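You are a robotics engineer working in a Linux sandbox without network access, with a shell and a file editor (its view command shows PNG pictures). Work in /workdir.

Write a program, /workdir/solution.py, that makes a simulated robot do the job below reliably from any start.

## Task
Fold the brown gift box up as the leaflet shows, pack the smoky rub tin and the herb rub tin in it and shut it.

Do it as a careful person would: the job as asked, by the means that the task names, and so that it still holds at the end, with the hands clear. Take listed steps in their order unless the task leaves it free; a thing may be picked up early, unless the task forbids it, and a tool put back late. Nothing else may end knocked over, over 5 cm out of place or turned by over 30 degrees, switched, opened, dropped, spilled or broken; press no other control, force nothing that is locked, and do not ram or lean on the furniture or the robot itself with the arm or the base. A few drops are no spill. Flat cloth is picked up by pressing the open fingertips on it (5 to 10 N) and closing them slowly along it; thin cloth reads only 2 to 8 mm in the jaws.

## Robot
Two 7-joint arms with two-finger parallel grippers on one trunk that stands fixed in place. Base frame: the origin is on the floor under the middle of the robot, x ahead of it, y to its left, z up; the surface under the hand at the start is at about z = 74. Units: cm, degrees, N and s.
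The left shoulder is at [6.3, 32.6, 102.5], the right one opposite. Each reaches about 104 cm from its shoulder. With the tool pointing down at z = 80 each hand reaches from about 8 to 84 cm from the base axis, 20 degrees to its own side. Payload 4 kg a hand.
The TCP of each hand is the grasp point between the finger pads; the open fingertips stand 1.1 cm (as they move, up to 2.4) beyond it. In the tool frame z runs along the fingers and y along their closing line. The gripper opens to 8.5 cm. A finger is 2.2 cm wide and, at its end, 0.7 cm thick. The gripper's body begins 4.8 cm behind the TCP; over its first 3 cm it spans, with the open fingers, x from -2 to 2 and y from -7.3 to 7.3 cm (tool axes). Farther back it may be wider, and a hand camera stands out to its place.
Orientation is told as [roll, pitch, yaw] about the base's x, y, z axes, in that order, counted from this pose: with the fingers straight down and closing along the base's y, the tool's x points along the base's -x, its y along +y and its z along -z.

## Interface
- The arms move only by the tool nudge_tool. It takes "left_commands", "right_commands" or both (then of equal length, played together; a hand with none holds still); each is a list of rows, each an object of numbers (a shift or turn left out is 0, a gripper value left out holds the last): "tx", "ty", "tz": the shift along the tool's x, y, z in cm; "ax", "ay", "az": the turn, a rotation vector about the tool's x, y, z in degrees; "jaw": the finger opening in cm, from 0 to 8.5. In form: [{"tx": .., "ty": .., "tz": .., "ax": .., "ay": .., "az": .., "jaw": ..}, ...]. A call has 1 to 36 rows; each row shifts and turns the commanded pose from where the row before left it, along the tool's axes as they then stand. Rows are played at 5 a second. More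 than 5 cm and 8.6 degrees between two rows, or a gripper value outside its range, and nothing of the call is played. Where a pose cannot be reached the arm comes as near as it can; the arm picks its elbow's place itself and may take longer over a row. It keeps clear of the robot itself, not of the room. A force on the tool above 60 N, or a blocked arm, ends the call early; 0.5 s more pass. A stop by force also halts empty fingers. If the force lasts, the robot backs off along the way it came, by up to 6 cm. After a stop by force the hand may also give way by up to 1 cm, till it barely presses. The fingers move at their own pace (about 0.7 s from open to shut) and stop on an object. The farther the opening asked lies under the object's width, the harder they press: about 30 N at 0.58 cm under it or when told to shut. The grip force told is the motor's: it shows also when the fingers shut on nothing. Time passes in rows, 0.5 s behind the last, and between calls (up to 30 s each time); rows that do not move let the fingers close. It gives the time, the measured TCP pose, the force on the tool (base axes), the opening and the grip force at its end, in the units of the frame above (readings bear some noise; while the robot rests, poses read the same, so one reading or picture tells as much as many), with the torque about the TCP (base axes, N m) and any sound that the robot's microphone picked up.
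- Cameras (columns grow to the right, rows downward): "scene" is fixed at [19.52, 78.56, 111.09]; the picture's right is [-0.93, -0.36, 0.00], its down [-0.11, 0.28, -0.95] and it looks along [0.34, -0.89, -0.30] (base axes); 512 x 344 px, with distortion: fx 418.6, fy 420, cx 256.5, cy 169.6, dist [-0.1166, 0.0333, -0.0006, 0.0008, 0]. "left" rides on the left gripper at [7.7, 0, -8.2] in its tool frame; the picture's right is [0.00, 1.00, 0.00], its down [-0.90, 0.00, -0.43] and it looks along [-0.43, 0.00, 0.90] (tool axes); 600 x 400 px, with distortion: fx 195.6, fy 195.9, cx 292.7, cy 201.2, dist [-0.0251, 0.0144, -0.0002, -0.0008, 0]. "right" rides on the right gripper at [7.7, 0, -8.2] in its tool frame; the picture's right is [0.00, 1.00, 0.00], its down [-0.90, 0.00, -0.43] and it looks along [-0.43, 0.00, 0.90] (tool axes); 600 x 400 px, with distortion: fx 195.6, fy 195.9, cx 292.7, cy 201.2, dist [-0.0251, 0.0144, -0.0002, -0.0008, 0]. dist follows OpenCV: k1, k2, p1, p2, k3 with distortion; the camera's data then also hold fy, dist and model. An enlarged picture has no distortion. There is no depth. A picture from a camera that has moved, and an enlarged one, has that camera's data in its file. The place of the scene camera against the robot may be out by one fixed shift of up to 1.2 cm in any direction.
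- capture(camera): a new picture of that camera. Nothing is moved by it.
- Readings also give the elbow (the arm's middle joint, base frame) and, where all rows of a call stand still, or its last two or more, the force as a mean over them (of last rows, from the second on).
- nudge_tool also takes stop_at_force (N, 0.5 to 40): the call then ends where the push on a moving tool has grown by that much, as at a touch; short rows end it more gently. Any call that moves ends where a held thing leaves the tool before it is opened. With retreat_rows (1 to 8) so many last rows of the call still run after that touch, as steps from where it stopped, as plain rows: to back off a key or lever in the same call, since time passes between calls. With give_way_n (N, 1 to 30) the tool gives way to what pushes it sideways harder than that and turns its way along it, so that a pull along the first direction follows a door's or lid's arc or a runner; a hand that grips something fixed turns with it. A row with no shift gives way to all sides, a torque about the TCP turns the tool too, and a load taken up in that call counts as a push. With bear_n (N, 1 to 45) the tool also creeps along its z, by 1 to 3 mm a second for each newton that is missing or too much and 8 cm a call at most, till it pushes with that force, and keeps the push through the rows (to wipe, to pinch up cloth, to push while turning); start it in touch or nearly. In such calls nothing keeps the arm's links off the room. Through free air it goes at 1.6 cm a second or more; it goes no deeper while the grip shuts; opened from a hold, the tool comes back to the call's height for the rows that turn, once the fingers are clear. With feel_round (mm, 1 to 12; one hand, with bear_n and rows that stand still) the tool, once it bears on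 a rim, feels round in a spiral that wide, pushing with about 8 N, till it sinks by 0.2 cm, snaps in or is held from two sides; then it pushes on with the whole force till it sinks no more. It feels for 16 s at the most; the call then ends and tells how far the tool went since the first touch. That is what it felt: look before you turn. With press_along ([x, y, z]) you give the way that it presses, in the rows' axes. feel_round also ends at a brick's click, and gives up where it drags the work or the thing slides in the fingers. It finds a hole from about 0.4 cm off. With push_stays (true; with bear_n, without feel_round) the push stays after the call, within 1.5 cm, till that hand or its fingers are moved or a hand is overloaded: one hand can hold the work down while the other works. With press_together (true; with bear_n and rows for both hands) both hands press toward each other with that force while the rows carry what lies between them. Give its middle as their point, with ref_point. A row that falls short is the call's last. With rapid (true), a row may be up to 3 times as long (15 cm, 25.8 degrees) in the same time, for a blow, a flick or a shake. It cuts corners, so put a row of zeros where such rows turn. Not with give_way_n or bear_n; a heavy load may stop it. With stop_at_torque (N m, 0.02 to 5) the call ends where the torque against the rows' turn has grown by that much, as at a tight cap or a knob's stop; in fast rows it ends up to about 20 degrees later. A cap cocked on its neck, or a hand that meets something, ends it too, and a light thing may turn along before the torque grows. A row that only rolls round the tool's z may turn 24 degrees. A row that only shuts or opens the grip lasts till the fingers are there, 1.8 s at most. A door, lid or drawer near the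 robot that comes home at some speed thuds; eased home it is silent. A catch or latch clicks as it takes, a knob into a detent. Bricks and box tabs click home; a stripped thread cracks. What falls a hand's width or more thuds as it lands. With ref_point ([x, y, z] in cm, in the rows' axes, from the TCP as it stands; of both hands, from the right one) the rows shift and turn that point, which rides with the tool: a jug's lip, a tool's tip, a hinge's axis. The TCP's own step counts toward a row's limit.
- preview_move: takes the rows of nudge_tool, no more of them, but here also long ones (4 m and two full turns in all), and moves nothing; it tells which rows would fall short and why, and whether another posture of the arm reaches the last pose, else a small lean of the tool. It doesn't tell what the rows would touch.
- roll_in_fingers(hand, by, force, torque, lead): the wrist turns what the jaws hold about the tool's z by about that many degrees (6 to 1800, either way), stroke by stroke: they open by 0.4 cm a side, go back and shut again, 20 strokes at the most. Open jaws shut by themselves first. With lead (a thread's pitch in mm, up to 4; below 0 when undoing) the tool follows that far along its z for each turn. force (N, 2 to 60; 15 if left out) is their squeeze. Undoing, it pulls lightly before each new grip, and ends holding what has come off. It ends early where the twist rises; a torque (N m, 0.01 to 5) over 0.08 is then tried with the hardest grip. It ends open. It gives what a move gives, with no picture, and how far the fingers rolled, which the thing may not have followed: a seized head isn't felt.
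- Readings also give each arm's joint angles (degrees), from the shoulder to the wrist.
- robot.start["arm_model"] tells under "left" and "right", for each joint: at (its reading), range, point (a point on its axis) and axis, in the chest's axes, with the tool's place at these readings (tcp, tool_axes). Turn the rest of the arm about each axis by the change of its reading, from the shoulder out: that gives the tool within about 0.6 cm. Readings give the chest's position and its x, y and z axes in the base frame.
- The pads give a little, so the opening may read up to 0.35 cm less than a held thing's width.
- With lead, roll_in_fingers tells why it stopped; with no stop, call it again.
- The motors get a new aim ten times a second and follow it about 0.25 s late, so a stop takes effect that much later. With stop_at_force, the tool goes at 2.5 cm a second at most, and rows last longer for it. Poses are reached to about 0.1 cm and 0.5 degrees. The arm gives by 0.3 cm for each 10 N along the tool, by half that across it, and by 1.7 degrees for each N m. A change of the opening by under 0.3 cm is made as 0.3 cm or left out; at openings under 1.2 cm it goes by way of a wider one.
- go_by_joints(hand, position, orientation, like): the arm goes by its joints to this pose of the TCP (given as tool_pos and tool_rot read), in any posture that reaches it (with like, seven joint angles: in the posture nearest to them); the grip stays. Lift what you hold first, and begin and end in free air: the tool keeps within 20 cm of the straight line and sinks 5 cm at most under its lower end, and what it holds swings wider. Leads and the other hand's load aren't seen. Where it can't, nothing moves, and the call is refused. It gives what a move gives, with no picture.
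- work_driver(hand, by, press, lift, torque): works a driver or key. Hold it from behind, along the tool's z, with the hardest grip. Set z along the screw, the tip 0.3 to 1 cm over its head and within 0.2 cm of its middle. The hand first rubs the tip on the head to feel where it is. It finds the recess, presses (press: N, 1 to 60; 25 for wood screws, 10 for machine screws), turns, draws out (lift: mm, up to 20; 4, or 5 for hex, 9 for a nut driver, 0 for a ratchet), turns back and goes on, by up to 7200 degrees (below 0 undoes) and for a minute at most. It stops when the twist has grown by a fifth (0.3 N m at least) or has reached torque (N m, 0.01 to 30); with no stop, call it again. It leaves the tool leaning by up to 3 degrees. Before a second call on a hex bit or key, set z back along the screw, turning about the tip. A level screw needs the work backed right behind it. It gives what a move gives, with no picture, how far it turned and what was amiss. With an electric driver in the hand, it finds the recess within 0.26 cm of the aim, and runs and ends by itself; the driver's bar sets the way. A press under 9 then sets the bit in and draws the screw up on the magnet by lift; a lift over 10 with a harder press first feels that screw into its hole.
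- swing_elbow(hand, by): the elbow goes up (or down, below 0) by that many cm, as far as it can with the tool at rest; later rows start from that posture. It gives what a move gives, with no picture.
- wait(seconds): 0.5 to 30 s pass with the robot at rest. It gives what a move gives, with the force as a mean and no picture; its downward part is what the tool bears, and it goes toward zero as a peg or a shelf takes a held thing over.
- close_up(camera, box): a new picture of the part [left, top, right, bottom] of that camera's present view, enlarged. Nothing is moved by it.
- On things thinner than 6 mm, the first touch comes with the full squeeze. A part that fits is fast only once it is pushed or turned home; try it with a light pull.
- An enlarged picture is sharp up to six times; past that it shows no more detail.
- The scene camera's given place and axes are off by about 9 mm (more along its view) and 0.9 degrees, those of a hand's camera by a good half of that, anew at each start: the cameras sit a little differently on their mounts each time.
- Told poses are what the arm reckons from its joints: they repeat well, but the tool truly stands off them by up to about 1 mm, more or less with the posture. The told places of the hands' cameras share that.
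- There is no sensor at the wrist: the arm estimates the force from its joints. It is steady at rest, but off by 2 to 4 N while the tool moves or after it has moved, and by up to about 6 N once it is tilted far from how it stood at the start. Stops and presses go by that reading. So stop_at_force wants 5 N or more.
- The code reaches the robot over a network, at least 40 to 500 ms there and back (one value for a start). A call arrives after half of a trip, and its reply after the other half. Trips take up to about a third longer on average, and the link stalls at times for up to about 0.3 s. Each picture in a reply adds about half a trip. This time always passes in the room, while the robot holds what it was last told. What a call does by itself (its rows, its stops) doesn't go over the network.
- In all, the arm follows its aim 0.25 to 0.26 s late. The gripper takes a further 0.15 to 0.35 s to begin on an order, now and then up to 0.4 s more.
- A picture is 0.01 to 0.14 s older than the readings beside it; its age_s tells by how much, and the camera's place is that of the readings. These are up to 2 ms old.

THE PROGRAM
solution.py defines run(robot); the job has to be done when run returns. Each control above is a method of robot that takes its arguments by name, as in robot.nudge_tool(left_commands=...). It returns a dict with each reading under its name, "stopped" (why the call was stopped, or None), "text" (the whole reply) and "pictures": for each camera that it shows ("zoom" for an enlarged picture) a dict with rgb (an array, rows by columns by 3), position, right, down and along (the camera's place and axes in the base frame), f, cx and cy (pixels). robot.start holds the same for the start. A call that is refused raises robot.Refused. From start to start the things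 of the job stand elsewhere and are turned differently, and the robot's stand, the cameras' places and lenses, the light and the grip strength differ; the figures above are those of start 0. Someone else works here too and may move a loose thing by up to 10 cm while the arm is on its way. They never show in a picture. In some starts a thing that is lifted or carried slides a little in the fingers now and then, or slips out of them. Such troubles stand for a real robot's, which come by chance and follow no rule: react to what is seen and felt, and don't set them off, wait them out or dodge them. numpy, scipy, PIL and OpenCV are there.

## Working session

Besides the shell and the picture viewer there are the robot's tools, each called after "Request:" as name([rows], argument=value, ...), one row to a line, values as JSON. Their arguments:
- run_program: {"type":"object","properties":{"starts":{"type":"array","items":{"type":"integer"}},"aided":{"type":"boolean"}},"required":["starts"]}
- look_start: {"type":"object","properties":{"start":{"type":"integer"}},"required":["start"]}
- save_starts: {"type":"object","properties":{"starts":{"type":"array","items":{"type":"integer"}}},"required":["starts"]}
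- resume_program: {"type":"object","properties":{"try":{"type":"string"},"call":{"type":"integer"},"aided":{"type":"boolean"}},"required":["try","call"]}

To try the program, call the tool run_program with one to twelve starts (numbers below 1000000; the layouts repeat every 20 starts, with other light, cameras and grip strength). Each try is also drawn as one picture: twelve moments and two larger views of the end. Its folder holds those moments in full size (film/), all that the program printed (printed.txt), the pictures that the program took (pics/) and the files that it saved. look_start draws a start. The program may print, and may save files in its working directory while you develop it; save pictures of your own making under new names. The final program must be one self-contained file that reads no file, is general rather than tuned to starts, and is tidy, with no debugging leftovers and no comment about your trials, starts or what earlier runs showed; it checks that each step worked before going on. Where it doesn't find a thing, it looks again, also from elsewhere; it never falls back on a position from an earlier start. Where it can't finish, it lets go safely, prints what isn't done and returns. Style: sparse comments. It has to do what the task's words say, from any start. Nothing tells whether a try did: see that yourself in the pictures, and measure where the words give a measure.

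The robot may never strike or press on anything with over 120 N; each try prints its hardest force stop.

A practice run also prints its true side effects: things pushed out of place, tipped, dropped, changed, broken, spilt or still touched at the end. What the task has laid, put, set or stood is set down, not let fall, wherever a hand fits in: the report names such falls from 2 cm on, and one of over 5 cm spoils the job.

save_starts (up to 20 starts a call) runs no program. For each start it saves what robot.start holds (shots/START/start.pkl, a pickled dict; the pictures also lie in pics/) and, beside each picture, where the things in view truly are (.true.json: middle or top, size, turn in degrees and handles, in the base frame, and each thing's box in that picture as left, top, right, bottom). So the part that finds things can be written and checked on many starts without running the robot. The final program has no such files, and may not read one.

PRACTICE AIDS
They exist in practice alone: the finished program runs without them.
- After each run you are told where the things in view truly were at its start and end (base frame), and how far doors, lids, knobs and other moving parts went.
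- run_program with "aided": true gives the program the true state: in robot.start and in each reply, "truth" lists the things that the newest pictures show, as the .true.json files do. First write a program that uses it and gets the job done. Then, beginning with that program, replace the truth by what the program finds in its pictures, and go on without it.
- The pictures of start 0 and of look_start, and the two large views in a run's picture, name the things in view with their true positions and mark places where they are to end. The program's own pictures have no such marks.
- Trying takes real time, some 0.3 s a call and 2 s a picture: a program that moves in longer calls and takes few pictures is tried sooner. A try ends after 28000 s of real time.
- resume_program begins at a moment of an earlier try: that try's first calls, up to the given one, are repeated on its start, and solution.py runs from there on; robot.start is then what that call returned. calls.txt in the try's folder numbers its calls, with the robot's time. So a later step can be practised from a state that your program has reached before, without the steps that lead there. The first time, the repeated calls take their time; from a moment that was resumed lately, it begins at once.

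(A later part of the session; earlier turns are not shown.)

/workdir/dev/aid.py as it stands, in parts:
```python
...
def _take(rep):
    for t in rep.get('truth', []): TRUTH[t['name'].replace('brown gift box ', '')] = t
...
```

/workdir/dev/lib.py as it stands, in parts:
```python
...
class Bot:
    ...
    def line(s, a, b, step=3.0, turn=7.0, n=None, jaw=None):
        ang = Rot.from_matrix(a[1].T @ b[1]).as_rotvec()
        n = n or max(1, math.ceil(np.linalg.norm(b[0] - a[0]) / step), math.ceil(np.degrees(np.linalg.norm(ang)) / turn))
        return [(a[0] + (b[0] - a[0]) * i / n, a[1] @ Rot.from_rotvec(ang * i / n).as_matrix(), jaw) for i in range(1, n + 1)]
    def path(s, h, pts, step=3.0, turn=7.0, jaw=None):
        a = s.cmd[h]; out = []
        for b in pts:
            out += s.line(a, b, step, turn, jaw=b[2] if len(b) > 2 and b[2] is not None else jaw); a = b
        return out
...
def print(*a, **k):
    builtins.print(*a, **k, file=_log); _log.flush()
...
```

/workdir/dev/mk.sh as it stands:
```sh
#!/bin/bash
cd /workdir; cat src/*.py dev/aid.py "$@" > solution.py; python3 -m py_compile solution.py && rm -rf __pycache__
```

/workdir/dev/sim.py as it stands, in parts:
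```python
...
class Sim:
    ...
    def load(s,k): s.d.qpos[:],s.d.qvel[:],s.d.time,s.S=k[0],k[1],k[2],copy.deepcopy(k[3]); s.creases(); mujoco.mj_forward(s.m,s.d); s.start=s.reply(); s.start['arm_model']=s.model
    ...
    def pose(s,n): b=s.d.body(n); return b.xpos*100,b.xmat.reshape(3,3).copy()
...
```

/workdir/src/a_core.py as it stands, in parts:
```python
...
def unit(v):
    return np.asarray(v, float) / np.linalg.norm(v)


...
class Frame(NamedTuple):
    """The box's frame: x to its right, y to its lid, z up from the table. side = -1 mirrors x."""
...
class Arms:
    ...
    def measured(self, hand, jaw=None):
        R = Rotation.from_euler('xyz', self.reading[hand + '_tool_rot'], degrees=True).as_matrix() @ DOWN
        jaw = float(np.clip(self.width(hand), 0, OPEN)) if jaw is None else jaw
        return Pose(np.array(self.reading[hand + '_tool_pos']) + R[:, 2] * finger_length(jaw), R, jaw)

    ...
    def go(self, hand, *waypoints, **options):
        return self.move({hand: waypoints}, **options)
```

```bash
cd /workdir; cat dev/sim.py
```

```text
"""Own rough MuJoCo model of the blank and two floating hands, with the robot's API."""
import math, pickle, copy, numpy as np, mujoco, cv2
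from scipy.spatial.transform import Rotation as Rot
from PIL import Image
from ik import ARM
R0=np.diag([-1.,1,-1]); H=('left','right')
def f(*a): return ' '.join(f'{x:.6g}' for b in a for x in np.ravel(b))
def panels():
    P={'floor':(None,None,None,[])}
    def rect(x0,x1,y0,y1): return [(x0,y0),(x1,y0),(x1,y1),(x0,y1)]
    P['floor'][3].append(rect(-7.33,7.33,-5.15,5.15))
    P['front wall']=('floor',(0,-5.15),(-1,0,0),[rect(-8,-1,-10.65,-5.15),rect(1,8,-10.65,-5.15),rect(-1,1,-9.7,-5.15)])
    P['back wall']=('floor',(0,5.15),(1,0,0),[rect(-8,8,5.15,10.65)])
    P['lid']=('back wall',(0,10.65),(1,0,0),[rect(-7.2,7.2,10.65,20.6)])
    t=[(6.65,20.6),(6.65,23.2),(6.3,24.4),(5.6,25.1),(4.5,25.4)]
    P['tuck flap']=('lid',(0,20.6),(1,0,0),[t+[(-x,y) for x,y in t]])
    ear=[(8,5.45),(12.25,5.45),(12.65,5.85),(12.65,8.9),(10.15,10.3),(8,10.45)]
    wing=[(7.2,10.95),(7.9,11.05),(8.65,11.4),(9.4,12),(10.2,12.85),(11,13.95),(11.7,15.15),(11.7,18.45),(7.2,20)]
    for s,n in((1,'right'),(-1,'left')):
        m=lambda p,k=1:[(s*x,k*y) for x,y in p]; ax=(0,-s,0)
        P['floor'][3].extend([m(rect(7.33,8.32,1.1,5.15)),m(rect(7.33,8.32,-5.15,-1.1)),m(rect(7.9,8.32,-1.1,1.1))])
        P[n+' outer wall']=('floor',(s*8.32,0),ax,[m(rect(8.32,13.83,-5.3,5.3))])
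        P[n+' wall top']=(n+' outer wall',(s*13.83,0),ax,[m(rect(13.83,14.52,-4.93,4.93))])
        P[n+' inner wall']=(n+' wall top',(s*14.52,0),ax,[m([(14.52,-4.9),(19.75,-4.65),(19.75,4.65),(14.52,4.9)]),m(rect(19.75,20.03,-1,1))])
        P[n+' front ear']=('front wall',(s*8,-8),ax,[m(ear,-1)])
        P[n+' back ear']=('back wall',(s*8,8),ax,[m(ear)])
        P[n+' lid wing']=('lid',(s*7.2,15),ax,[m(wing)])
    return P
CREASE={'front wall':16,'back wall':16,'lid':14.4,'tuck flap':13.3,'outer wall':10.3,'wall top':9.86,'inner wall':9.8,'front ear':5,'back ear':5,'lid wing':9}
def build(o):
    P=panels(); meshes=[]
    def body(n):
        par,piv,ax,polys=P[n]; s=f'<body name="{n}">'
        s+='<freejoint name="box"/>' if par is None else f'<joint name="{n}" pos="{f(piv[0]/100,piv[1]/100,0)}" axis="{f(ax)}" range="-1.6 3.0" armature="2e-5" damping="0.002" stiffness="0.1"/>'
        for i,p in enumerate(polys):
            k=f'{n}{i}'; meshes.append(f'<mesh name="{k}" vertex="{f([[x/100,y/100,z] for x,y in p for z in(-.0015,.0015)])}"/>')
            s+=f'<geom name="{k}" type="mesh" mesh="{k}" density="170" friction="{o["card"]}" rgba=".72 .58 .38 1" contype="1" conaffinity="7"/>'
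        return s+''.join(body(c) for c in P if P[c][0]==n)+'</body>'
    box=body('floor')
    def prism(name,pts,hx,extra=''):
        meshes.append(f'<mesh name="{name}" vertex="{f([[x,y/100,z/100] for y,z in pts for x in(-hx/100,hx/100)])}"/>')
        return f'<geom name="{name}" type="mesh" mesh="{name}" class="hand" {extra}/>'
    def link(name,a,b,r,hx): return prism(name,[(c[0]+r*math.cos(t),c[1]+r*math.sin(t)) for c in(a,b) for t in np.arange(8)*math.pi/4+.39],hx)
    hands='';eq='';act=''
    for h,ct in zip(H,(2,4)):
        s=f'<body name="{h}" gravcomp="1" childclass="{h}"><freejoint name="{h}"/><inertial pos="0 0 0" mass="2" diaginertia=".01 .01 .01"/>'
        z0=-13.84
        g=lambda n,t,pos,size,x='':f'<geom name="{h}_{n}" type="{t}" pos="{f(np.array(pos)/100)}" size="{f(np.array(size)/100)}" {x}/>'
        s+=g('base','cylinder',(0,0,z0+2.8),(3.75,3.2))+g('palm','box',(0,0,z0+6.6),(1.9,3.0,.8))+g('wrist','cylinder',(0,0,-24),(4.4,10),'rgba=".8 .8 .8 1"')
        s+=g('cam','box',(7.9,0,-9.5),(1.6,1.6,1.5))+g('mount','box',(5,0,-11),(2.5,1,.6))+g('box2','box',(-5.2,0,-10),(1.4,1.8,2))+g('vis','box',(6,0,-16),(1.6,4.5,1.5),'rgba=".8 .8 .8 1"')
        for k,q in(('a','1 0 0 0'),('b','0 0 0 1')):
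            n=h+k; J=lambda j:f'<joint name="{n}{j}" axis="1 0 0" armature="0.005" damping="0.1"/>'
            s+=f'<body quat="{q}" gravcomp="1"><body pos="{f(0,.0306,(z0+5.49)/100)}" gravcomp="1">{J("d")}'+link(n+'_driver',(0,0),(3.15,-.37),.6,1.0)
            s+=f'<body pos="0 .0315 -.0037" gravcomp="1">{J("c")}'+link(n+'_coupler',(0,0),(.61,4.72),.55,1.0)+'</body></body>'
            s+=f'<body pos="{f(0,.0132,(z0+6.09)/100)}" gravcomp="1">{J("s")}'+link(n+'_spring',(0,0),(3.7,4.4),.55,1.95)
            s+=f'<body pos="0 .037 .044" gravcomp="1">{J("f")}'+prism(n+'_follower',[(-.4,-.3),(1.6,-1.2),(2.35,-.65),(2.2,-.2),(.7,1.4),(0,1.4)],1.3)+prism(n+'_bracket',[(0,1.2),(.7,1.2),(.7,3.0),(.3,3.75),(0,3.75)],.75)
            s+=f'<geom name="{n}_pad" type="box" pos="0 -.00375 .02575" size=".011 .00375 .01875" friction="{o["pad"]}" priority="2" rgba=".35 .35 .35 1"/></body></body></body>'
            e=lambda a,b,c:f'<joint joint1="{a}" joint2="{b}" polycoef="0 {c} 0 0 0" solref="0.003 1" solimp=".98 .999 .001"/>'
            eq+=e(n+'f',n+'s',-1)+e(n+'d',n+'s',1)+e(n+'c',n+'s',0)
        eq+=e(h+'bs',h+'as',1); hands+=s.replace(' class="hand"','')+'</body>'
    tins=''.join(f'<body name="{n}" pos="{f(np.array(p)/100,.752)}"><freejoint name="{n}"/><geom name="{n}" type="cylinder" size=".0255 .012" mass=".04" friction=".4" rgba="{c} 1" contype="1" conaffinity="7"/></body>' for n,p,c in zip(('smoky rub tin','herb rub tin'),o['tins'],('.9 .4 .2','.4 .8 .3')))
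    return f'''<mujoco><compiler angle="radian" boundmass="1e-4" boundinertia="1e-8"/><option timestep="0.001" integrator="implicitfast" cone="elliptic" impratio="10"><flag multiccd="enable"/></option>
<default><geom solref="0.004 1" solimp=".95 .99 .001"/>{"".join(f'<default class="{h}"><geom contype="{c}" conaffinity="{7-c}" rgba="{r}" friction=".5" density="1000"/></default>' for h,c,r in zip(H,(2,4),(".25 .3 .5 1",".5 .25 .25 1")))}</default>
<asset>{"".join(meshes)}</asset><worldbody><geom name="table" type="plane" pos="0 0 .74" size="2 2 .1" friction="{o["table"]}" rgba=".85 .8 .7 1" contype="1" conaffinity="7"/>{box}{tins}{hands}</worldbody><equality>{eq}</equality></mujoco>''',P
def jaw_of(q): return 2*(1.32+3.7*math.cos(q)-4.4*math.sin(q)-.75)
QS=np.linspace(-.05,.95,200); JS=np.array([jaw_of(q) for q in QS])
class Refused(Exception): pass
class Sim:
    Refused=Refused
    def __init__(s,box=(42,0,-90),**kw):
        s.o=o=dict(card=.5,pad=.7,table=.6,tins=((60,40),(60,-40)),tau=.0105,grip=30,elastic=26); o.update(kw)
        xml,s.P=build(o); s.m=m=mujoco.MjModel.from_xml_string(xml); s.d=d=mujoco.MjData(m)
        q=Rot.from_euler('z',box[2],degrees=True).as_quat()
        d.joint('box').qpos=[box[0]/100,box[1]/100,.7415,q[3],*q[:3]]
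        s.names=[n for n in s.P if n!='floor']; s.qa=np.array([m.joint(n).qposadr[0] for n in s.names]); s.ja=np.array([m.joint(n).id for n in s.names])
        s.ty=np.array([CREASE[n.replace('left ','').replace('right ','')]*o['tau'] for n in s.names]); s.el=math.radians(o['elastic'])
        m.jnt_stiffness[s.ja]=s.ty/s.el
        s.S=dict(rest=np.zeros(len(s.names)),latch={},cmd={},aim={},jaw={},jawaim={},jawpos={},F={},hits={},span={n:[0,0] for n in s.names})
        for h,y in zip(H,(28,-28)):
            s.S['q'+h]=ARM[h].solve(ARM[h].at,np.array([42.,y,105.]),R0,40)[0]; s.put(h,np.array([42.,y,105.]),R0); s.S['jaw'][h]=s.S['jawaim'][h]=s.S['jawpos'][h]=8.5; s.S['F'][h]=np.zeros(3)
        st=pickle.load(open('/workdir/shots/17/start.pkl','rb')); s.model=st['arm_model']
        s.snaps=[]; s.gn=[m.geom(i).name for i in range(m.ngeom)]
        mujoco.mj_forward(m,d); s.start=s.reply(); s.start['arm_model']=s.model
    def save(s): return (s.d.qpos.copy(),s.d.qvel.copy(),s.d.time,copy.deepcopy(s.S))
    def load(s,k): s.d.qpos[:],s.d.qvel[:],s.d.time,s.S=k[0],k[1],k[2],copy.deepcopy(k[3]); s.creases(); mujoco.mj_forward(s.m,s.d); s.start=s.reply(); s.start['arm_model']=s.model
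    def put(s,h,p,R):
        q=Rot.from_matrix(R).as_quat(); s.d.joint(h).qpos=[*(p/100),q[3],*q[:3]]; s.S['cmd'][h]=s.S['aim'][h]=(p.copy(),R.copy())
    def pose(s,n): b=s.d.body(n); return b.xpos*100,b.xmat.reshape(3,3).copy()
    def creases(s):
        th=s.d.qpos[s.qa]; r=s.S['rest']; deg=np.degrees(th)
        up=np.minimum(th-s.el,np.radians(np.interp(deg,[0,134,172],[0,70,101]))); up=np.where(th<0,th-s.el,up)
        r[:]=np.minimum(np.maximum(r,up),th+s.el)
        s.m.qpos_spring[s.qa]=th-np.clip(th-r,-s.el,s.el)
    def run(s,T,targets=None):
        m,d,S=s.m,s.d,s.S; n=max(1,round(T/.005)); fr={h:S['cmd'][h] for h in H}; j0=dict(S['jaw'])
        tg={h:(targets or {}).get(h,(*fr[h],j0[h])) for h in H}
        rv={h:Rot.from_matrix(fr[h][1].T@tg[h][1]).as_rotvec() for h in H}
        e=np.zeros(3); qq=np.zeros(4); qa=np.zeros(4)
        for i in range(n):
            u=(i+1)/n
            for h in H:
                c=S['aim'][h]; p=fr[h][0]+(tg[h][0]-fr[h][0])*u; R=fr[h][1]@cv2.Rodrigues(rv[h]*u)[0]; k=.005/.12
                p=c[0]+(p-c[0])*k; R=c[1]@cv2.Rodrigues(cv2.Rodrigues(c[1].T@R)[0]*k)[0]; S['aim'][h]=(p,R)
                J=d.joint(h); Rm=d.body(h).xmat.reshape(3,3); err=p/100-J.qpos[:3]
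                F=Rm@(np.array([3200,3200,2200])*(Rm.T@err)); S['F'][h]=-F
                tq=34*cv2.Rodrigues(R@Rm.T)[0].ravel()
                d.body(h).xfrc_applied=[*(F-150*J.qvel[:3]),*(tq-1.0*(Rm@J.qvel[3:]))]
                S['jawaim'][h]+=(tg[h][2]-S['jawaim'][h])*.005/.15; S['jawpos'][h]+=np.clip(S['jawaim'][h]-S['jawpos'][h],-.06,.06)
                J=d.joint(h+'as'); q=J.qpos[0]; w=jaw_of(q); arm=(3.7*math.sin(q)+4.4*math.cos(q))/100
                S['jawpos'][h]=max(S['jawpos'][h],w-1.0); want=S['jawpos'][h]-(.6 if S['jawpos'][h]<.05 else 0)
                g=np.clip((w-want)*55,-s.o['grip'],s.o['grip']); S['F'][h+'g']=g
                if w<0: g=min(g,w*200)
                J.qfrc_applied=2*g*arm
            s.creases()
            for side,sg in(('left',-1),('right',1)):
                b=d.body(side+' inner wall'); fl=d.body('floor'); Rf=fl.xmat.reshape(3,3)
                pw=b.xpos+b.xmat.reshape(3,3)@[sg*.2003,0,0]; t=Rf.T@(pw-fl.xpos)*100
                if side not in S['latch'] and abs(abs(t[0])-7.62)<.2 and t[2]<.06: S['latch'][side]=1; S['sound']='click'
                if side in S['latch']:
                    if t[2]>.3: del S['latch'][side]; S['sound']='unlatched'; b.xfrc_applied=0; fl.xfrc_applied=0
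                    F=Rf@np.array([0,0,-min(8,max(0,t[2]+.02)*80)]); S['latch'][side]=(F,pw)
                    if t[2]>.3: del S['latch'][side]
            d.body('floor').xfrc_applied=0
            for side,(F,pw) in S['latch'].items():
                b=d.body(side+' inner wall'); b.xfrc_applied=[*F,*np.cross(pw-b.xipos,F)]; fl.xfrc_applied-=np.r_[F,np.cross(pw-fl.xipos,F)]
            mujoco.mj_step(m,d,5)
            if i%10==9: s.note()
        for h in H: S['cmd'][h]=tg[h][:2]; S['jaw'][h]=tg[h][2]
    def note(s):
        fo=np.zeros(6); d=s.d
        for n,a in zip(s.names,np.degrees(d.qpos[s.qa])): sp=s.S['span'][n]; sp[0]=min(sp[0],a); sp[1]=max(sp[1],a)
        for i,(a,b) in enumerate(d.contact.geom):
            a,b=s.gn[a],s.gn[b]
            if '_' in b and '_' not in a: a,b=b,a
            if '_' in a:
                mujoco.mj_contactForce(s.m,d,i,fo)
                k=a[0].upper()+a.split('_')[1]+':'+(b if '_' in b else abbr(b)); s.S['hits'][k]=max(s.S['hits'].get(k,0),fo[0])
    def hits(s):
        t=' '.join(f'{k}={v:.0f}' for k,v in s.S['hits'].items() if v>.15); s.S['hits']={}; return t
    def reply(s,stopped=None):
        r={'t':round(s.d.time,1),'stopped':stopped,'text':'','pictures':{},'chest position':[0,0,102.47],'chest axes':np.eye(3).tolist()}
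        for h in H:
            p,R=s.pose(h); r[h+'_tool_pos']=np.round(p,2).tolist(); r[h+'_tool_rot']=np.round(Rot.from_matrix(R@R0).as_euler('xyz',degrees=True),1).tolist()
            r[h+'_ft_force']=np.round(s.S['F'][h],1).tolist(); r[h+'_grip_width']=round(jaw_of(s.d.joint(h+'as').qpos[0]),2); r[h+'_grasp_force']=round(abs(s.S['F'].get(h+'g',0)),1); r[h+'_moment']=[0,0,0]
            r[h+'_joint angles']=np.round(s.S['q'+h],1).tolist()
        if 'sound' in s.S: r['sound']=s.S.pop('sound')
        T=[]
        for n,k in(('brown gift box','floor'),('smoky rub tin',)*2,('herb rub tin',)*2):
            p,R=s.pose(k); T.append(dict(name=n,centre=np.round(p,2).tolist(),yaw=round(math.degrees(math.atan2(R[1,0],R[0,0])),1),tilt=round(math.degrees(math.acos(min(1,R[2,2]))))))
        r['truth']=T+[dict(name='brown gift box '+n,now=math.degrees(s.d.qpos[a])) for n,a in zip(s.names,s.qa)]
        return r
    def nudge_tool(s,left_commands=None,right_commands=None,stop_at_force=None,**kw):
        C={h:c for h,c in zip(H,(left_commands,right_commands)) if c}; n=len(next(iter(C.values()))); assert 1<=n<=36
        F0={h:s.S['F'][h].copy() for h in C}; stop=None
        for i in range(n):
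            tg={}; T=.2
            for h,c in C.items():
                r=c[i]; p,R=s.S['cmd'][h]; t=np.array([r.get(k,0) for k in('tx','ty','tz')]); a=np.array([r.get(k,0) for k in('ax','ay','az')])
                if np.linalg.norm(t)>5 or (np.linalg.norm(a)>8.6 and (abs(a[0])+abs(a[1])>1e-3 or abs(a[2])>24)) or not 0<=r.get('jaw',0)<=8.5: raise Refused(str(r))
                tg[h]=(p+R@t,R@Rot.from_rotvec(a,degrees=True).as_matrix(),r.get('jaw',s.S['jaw'][h]))
                if stop_at_force: T=max(T,np.linalg.norm(t)/2.5)
                if not t.any() and not a.any(): T=max(T,min(1.8,abs(tg[h][2]-s.S['jaw'][h])/12+.2*(tg[h][2]!=s.S['jaw'][h])))
            for h in C: s.track(h,*tg[h][:2])
            k=max(1,round(T/.1)) if stop_at_force else 1; fr=dict(s.S['cmd'])
            for j in range(1,k+1):
                s.run(T/k,{h:(fr[h][0]+(g[0]-fr[h][0])*j/k,g[1],g[2]) for h,g in tg.items()})
                if any(np.linalg.norm(s.S['F'][h])>60 or stop_at_force and np.linalg.norm(s.S['F'][h]-F0[h])>stop_at_force+2 for h in C): stop=f'force in row {i+1}'; break
            if stop:
                for h in H: s.S['cmd'][h]=s.pose(h)
                break
        s.run(.5); return s.reply(stop)
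    def track(s,h,p,R):
        q,e,P=ARM[h].solve(s.S['q'+h],p,R); s.S['q'+h]=q; W=s.S['hits']; k=h[0].upper()
        if e>.3: W[k+'-UNREACH']=max(W.get(k+'-UNREACH',0),e)
        for j in range(7):
            if q[j]<ARM[h].rng[j,0]+3 or q[j]>ARM[h].rng[j,1]-3: W[f'{k}-LIMIT{j+1}']=abs(q[j])
        for j in (4,5,6):
            c=np.hypot(P[j][0],P[j][1])
            if c<24: W[k+'-TRUNK']=min(W.get(k+'-TRUNK',99),c)
    def wait(s,seconds): s.run(seconds); return s.reply()
    def capture(s,camera): return s.reply()
    def go_by_joints(s,hand,position,orientation,like=None):
        s.put(hand,np.array(position,float),Rot.from_euler('xyz',orientation,degrees=True).as_matrix()@R0)
        s.S['q'+hand]=ARM[hand].solve(s.S['q'+hand] if like is None else like,*s.S['cmd'][hand],60)[0]
        s.run(1); return s.reply()
    def render(s,az,el,at=(0,0,4),half=17,W=390,Hh=300):
        p,R=s.pose('floor'); R=Rot.from_euler('z',math.atan2(R[1,0],R[0,0])).as_matrix(); c=(p+R@np.array(at,float))/100
        a,e=math.radians(az),math.radians(el); fw=-R@np.array([math.sin(a)*math.cos(e),-math.cos(a)*math.cos(e),math.sin(e)]); rt=R@np.array([math.cos(a),math.sin(a),0]); dn=np.cross(fw,rt)
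        m,d=s.m,s.d; zb=np.full((Hh,W),1e9); im=np.full((Hh,W,3),235,np.uint8); ids=np.full((Hh,W),-1); k=W/2/(half/100); B=np.array([rt,dn,fw])
        if not hasattr(s,'hulls'):
            from scipy.spatial import ConvexHull
            s.hulls={}
            for g in range(1,m.ngeom):
                t,z=m.geom_type[g],m.geom_size[g]
                if t==7: i=m.geom_dataid[g]; V=m.mesh_vert[m.mesh_vertadr[i]:][:m.mesh_vertnum[i]].astype(float)
                elif t==6: V=np.array([[x,y,w] for x in(-1,1) for y in(-1,1) for w in(-1,1)])*z
                else: V=np.array([[z[0]*math.cos(u),z[0]*math.sin(u),w*z[1]] for u in np.arange(14)*math.pi/7 for w in(-1,1)])
                hl=ConvexHull(V); s.hulls[g]=(V,hl.simplices,hl.equations[:,:3])
        y0=int(Hh/2+k*((np.array([c[0],c[1],.74])-c)@dn))
        if el<3: im[y0:]=205
        for g,(V,F,N) in s.hulls.items():
            Rg=d.geom_xmat[g].reshape(3,3); Q=(V@Rg.T+d.geom_xpos[g]-c)@B.T*k+[W/2,Hh/2,0]; Nn=N@Rg.T@B.T
            for tri,n in zip(F,Nn):
                if n[2]>-1e-3: continue
                q=Q[tri]; x0,y0=np.maximum(np.floor(q.min(0)[:2]).astype(int),0); x1,y1=np.minimum(np.ceil(q.max(0)[:2]).astype(int)+1,(W,Hh))
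                if x1<=x0 or y1<=y0: continue
                mk=np.zeros((y1-y0,x1-x0),np.uint8); cv2.fillConvexPoly(mk,np.round((q[:,:2]-[x0,y0])*16).astype(np.int32),1,8,4)
                z=np.clip(q[0,2]-(n[0]*(np.arange(x0,x1)-q[0,0])[None]+n[1]*(np.arange(y0,y1)-q[0,1])[:,None])/n[2],q[:,2].min(),q[:,2].max())
                w=(mk>0)&(z<zb[y0:y1,x0:x1]); zb[y0:y1,x0:x1][w]=z[w]; ids[y0:y1,x0:x1][w]=m.geom_bodyid[g]
                im[y0:y1,x0:x1][w]=np.clip(m.geom_rgba[g,:3]*255*(.62+.55*(n@[-.35,-.5,-.79])),0,255)
        ed=(ids!=np.roll(ids,1,0))|(ids!=np.roll(ids,1,1)); im[ed]=im[ed]//3
        return im
    def snap(s,tag,views=((25,25),),**kw):
        for v in views:
            im=s.render(*v,**kw); cv2.putText(im,str(tag),(4,14),0,.5,(200,0,0),1); s.snaps.append(im)
    def sheet(s,cols=4):
        I=list(s.snaps)
        if not I: return
        while len(I)%cols: I.append(I[0]*0+255)
        Image.fromarray(np.vstack([np.hstack(I[i:i+cols]) for i in range(0,len(I),cols)])).save('/workdir/tmp/a.png')
def abbr(n): return ''.join(w[0] for w in n.split()).upper() if ' ' in n else n.rstrip('0123456789')
```

```bash
cd /workdir; cat > dev/x3.py <<'EOF'
import pickle
def run(robot):
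    _take(robot.start); a = Arms(robot); c = robot.start['pictures']['scene']; out = []
    C = np.array(c['position']); h = 'right'
    tip = np.array([42, -28, 92.]); d = tip + Z * 6 - C; d[2] = 0; d = unit(d)
    F = Frame(0, 0, 0, 0)
    def shot(tag, half=11, up=7):
        p = a.measured(h); q = p.tip - p.R[:, 2] * up - C; z = q @ c['along']
        u = c['cx'] + c['f'] * (q @ c['right']) / z; v = c['cy'] + c['f'] * (q @ c['down']) / z; k = c['f'] * half / z
        r = robot.close_up(camera='scene', box=[max(0, u - k * 1.2), max(0, v - k), min(512, u + k * 1.2), min(344, v + k)])
        out.append((tag, tuple(p), r['pictures']['zoom']))
    view = unit(tip + Z * 6 - C); up = unit(Z - view * (view @ Z))
    for jaw in (0, 4, 7):
        a.go(h, F.pose(tip, up, view, jaw)); a.go(h, *[F.pose(tip, up, view, jaw)] * 4); shot(f'jaw{jaw}')
    a.go(h, F.pose(tip, up, np.cross(view, up) * -1, 0)); a.go(h, *[a.aim[h]] * 4); shot('side')
    pickle.dump(out, open('g.pk', 'wb'))
EOF
dev/mk.sh dev/x3.py; python3 -c "
import pickle;s=pickle.load(open('shots/29/start.pkl','rb'));c=s['pictures']['scene'];print({k:v for k,v in c.items() if k!='rgb'}); print(s['right_tool_pos'],s['left_tool_pos'], s['right_joint angles'])"
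```

```text
{'position': array([ -2.43, -83.83, 104.29]), 'right': array([ 0.7863, -0.6178,  0.    ]), 'down': array([-0.1328, -0.1691, -0.9766]), 'along': array([ 0.6034,  0.7679, -0.215 ]), 'f': 418.6, 'cx': 256.5, 'cy': 169.6, 'fy': 420.0, 'dist': array([-0.1166,  0.0333, -0.0006,  0.0008,  0.    ]), 'model': 'radial', 'age_s': 0.018}
[44.71, -30.95, 107.16] [52.88, 12.54, 99.0] [-48.5, 34.0, -87.4, 88.2, 33.8, 89.9, 141.6]
```

Request:
run_program(starts=[29], aided=true)

```text
start 29: the program ran to its end; ended at 20 s after 12 calls; force stops 0; side effects: none; picture: runs/023_start29/film.png
truly, at the start (base frame, cm): brown gift box middle [43.1, -1.8, 74.1], turned 179.0 degrees; smoky rub tin middle [55.9, 13.4, 75.2], turned 132.0 degrees; brown gift box inside top [43.1, -2.2, 74.3], turned 179.0 degrees; herb rub tin middle [40.1, -45.0, 75.2], turned -117.0 degrees; brown gift box left front ear middle [53.5, 5.7, 74.1], turned to -0.0 degrees (shut 90.0, open 0.0); brown gift box front wall middle [43.2, 6.0, 74.1], turned to 0.0 degrees (shut 90.0, open 0.0); brown gift box left outer wall middle [54.2, -2.1, 74.1], turned to -0.0 degrees (shut 90.0, open 0.0); brown gift box left wall top middle [57.3, -2.1, 74.1], turned to -0.0 degrees (shut 90.0, open 0.0); brown gift box left inner wall middle [60.3, -2.2, 74.1], turned to -0.0 degrees (shut 90.0, open 0.0); brown gift box right front ear middle [33.0, 6.1, 74.1], turned to -0.0 degrees (shut 90.0, open 0.0); brown gift box left back ear middle [53.2, -9.8, 74.1], turned to 0.0 degrees (shut 90.0, open 0.0); brown gift box tuck flap middle [42.6, -24.8, 74.1], turned to -0.0 degrees (shut 90.0, open 0.0); brown gift box back wall middle [42.9, -9.8, 74.1], turned to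 -0.0 degrees (shut 90.0, open 0.0); brown gift box right outer wall middle [32.0, -1.6, 74.1], turned to -0.0 degrees (shut 90.0, open 0.0); brown gift box lid middle [42.8, -17.5, 74.1], turned to -0.0 degrees (shut 90.0, open 0.0); brown gift box left lid wing middle [52.0, -17.7, 74.1], turned to 0.0 degrees (shut 90.0, open 0.0)
truly, at the end (base frame, cm): brown gift box middle [43.1, -1.8, 74.1], turned 179.0 degrees; smoky rub tin middle [55.9, 13.4, 75.2], turned 132.0 degrees; brown gift box inside top [43.1, -2.2, 74.3], turned 179.0 degrees; herb rub tin middle [40.1, -45.0, 75.2], turned -117.0 degrees; brown gift box tuck flap middle [42.6, -24.8, 74.1], turned to -0.0 degrees (shut 90.0, open 0.0); brown gift box lid middle [42.8, -17.5, 74.1], turned to -0.0 degrees (shut 90.0, open 0.0); brown gift box right lid wing middle [33.6, -17.4, 74.1], turned to 0.0 degrees (shut 90.0, open 0.0); brown gift box left lid wing middle [52.0, -17.7, 74.1], turned to 0.0 degrees (shut 90.0, open 0.0); brown gift box left front ear middle [53.5, 5.7, 74.1], turned to -0.0 degrees (shut 90.0, open 0.0); brown gift box back wall middle [42.9, -9.8, 74.1], turned to -0.0 degrees (shut 90.0, open 0.0); brown gift box front wall middle [43.2, 6.0, 74.1], turned to 0.0 degrees (shut 90.0, open 0.0); brown gift box left outer wall middle [54.2, -2.1, 74.1], turned to -0.0 degrees (shut 90.0, open 0.0); brown gift box right back ear middle [32.7, -9.4, 74.1], turned to 0.0 degrees (shut 90.0, open 0.0); brown gift box left wall top middle [57.3, -2.1, 74.1], turned to -0.0 degrees (shut 90.0, open 0.0); brown gift box left back ear middle [53.2, -9.8, 74.1], turned to 0.0 degrees (shut 90.0, open 0.0); brown gift box left inner wall middle [60.3, -2.2, 74.1], turned to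 -0.0 degrees (shut 90.0, open 0.0)
truly, parts that move: brown gift box left front ear turns from 90 (shut) to 0 (open) degrees: -0 at the start, -0 to -0 on the way, -0 at the end; brown gift box front wall turns from 90 (shut) to 0 (open) degrees: 0 at the start, 0 to 0 on the way, 0 at the end; brown gift box left outer wall turns from 90 (shut) to 0 (open) degrees: -0 at the start, -0 to -0 on the way, -0 at the end; brown gift box left wall top turns from 90 (shut) to 0 (open) degrees: -0 at the start, -0 to -0 on the way, -0 at the end; brown gift box left inner wall turns from 90 (shut) to 0 (open) degrees: -0 at the start, -0 to -0 on the way, -0 at the end; brown gift box right front ear turns from 90 (shut) to 0 (open) degrees: -0 at the start, -0 to -0 on the way, -0 at the end; brown gift box left back ear turns from 90 (shut) to 0 (open) degrees: 0 at the start, 0 to 0 on the way, 0 at the end; brown gift box tuck flap turns from 90 (shut) to 0 (open) degrees: -0 at the start, -0 to -0 on the way, -0 at the end
```

```bash
cd /workdir; cat > tmp/g.py <<'EOF'
import pickle,numpy as np,cv2,sys
sys.path.insert(0,'/workdir/dev')
from sim import Sim
import mujoco
out=pickle.load(open('/workdir/runs/023_start29/g.pk','rb'))
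ims=[]
for tag,(tip,R,jaw,_),c in out:
    # rectify onto the tool plane through the TCP
    side=tag=='side'; K=36
    ax=R[:,0] if side else R[:,1]
    g=np.meshgrid((np.arange(26*K)-13*K)/K,(np.arange(20*K)-18*K)/K)
    P=tip+g[0][...,None]*ax+g[1][...,None]*R[:,2]
    d=P-c['position']; z=d@c['along']; u=c['cx']+c['f']*(d@c['right'])/z; v=c['cy']+c['f']*(d@c['down'])/z
    im=cv2.remap(c['rgb'],u.astype('f4'),v.astype('f4'),cv2.INTER_LINEAR)
    im=(255*(im/255.)**.55).astype('u1')
    for i in range(-12,13,2):
        cv2.line(im,(13*K+i*K,0),(13*K+i*K,8),(255,0,0),1)
    ims.append(im); print(tag,jaw,c['rgb'].shape,c['f'])
pickle.dump(ims,open('/workdir/tmp/ims.pk','wb'))
S=np.vstack([np.hstack(ims[:2]),np.hstack(ims[2:])]); cv2.imwrite('/workdir/tmp/a.png',cv2.resize(S,None,fx=.8,fy=.8,interpolation=cv2.INTER_AREA)[...,::-1])
EOF
python3 tmp/g.py
```

```text
jaw0 0.0 (346, 512, 3) 1110.2
jaw4 3.99 (346, 512, 3) 1110.2
jaw7 7.0 (346, 512, 3) 1109.4
side 0.0 (346, 512, 3) 1110.2
```

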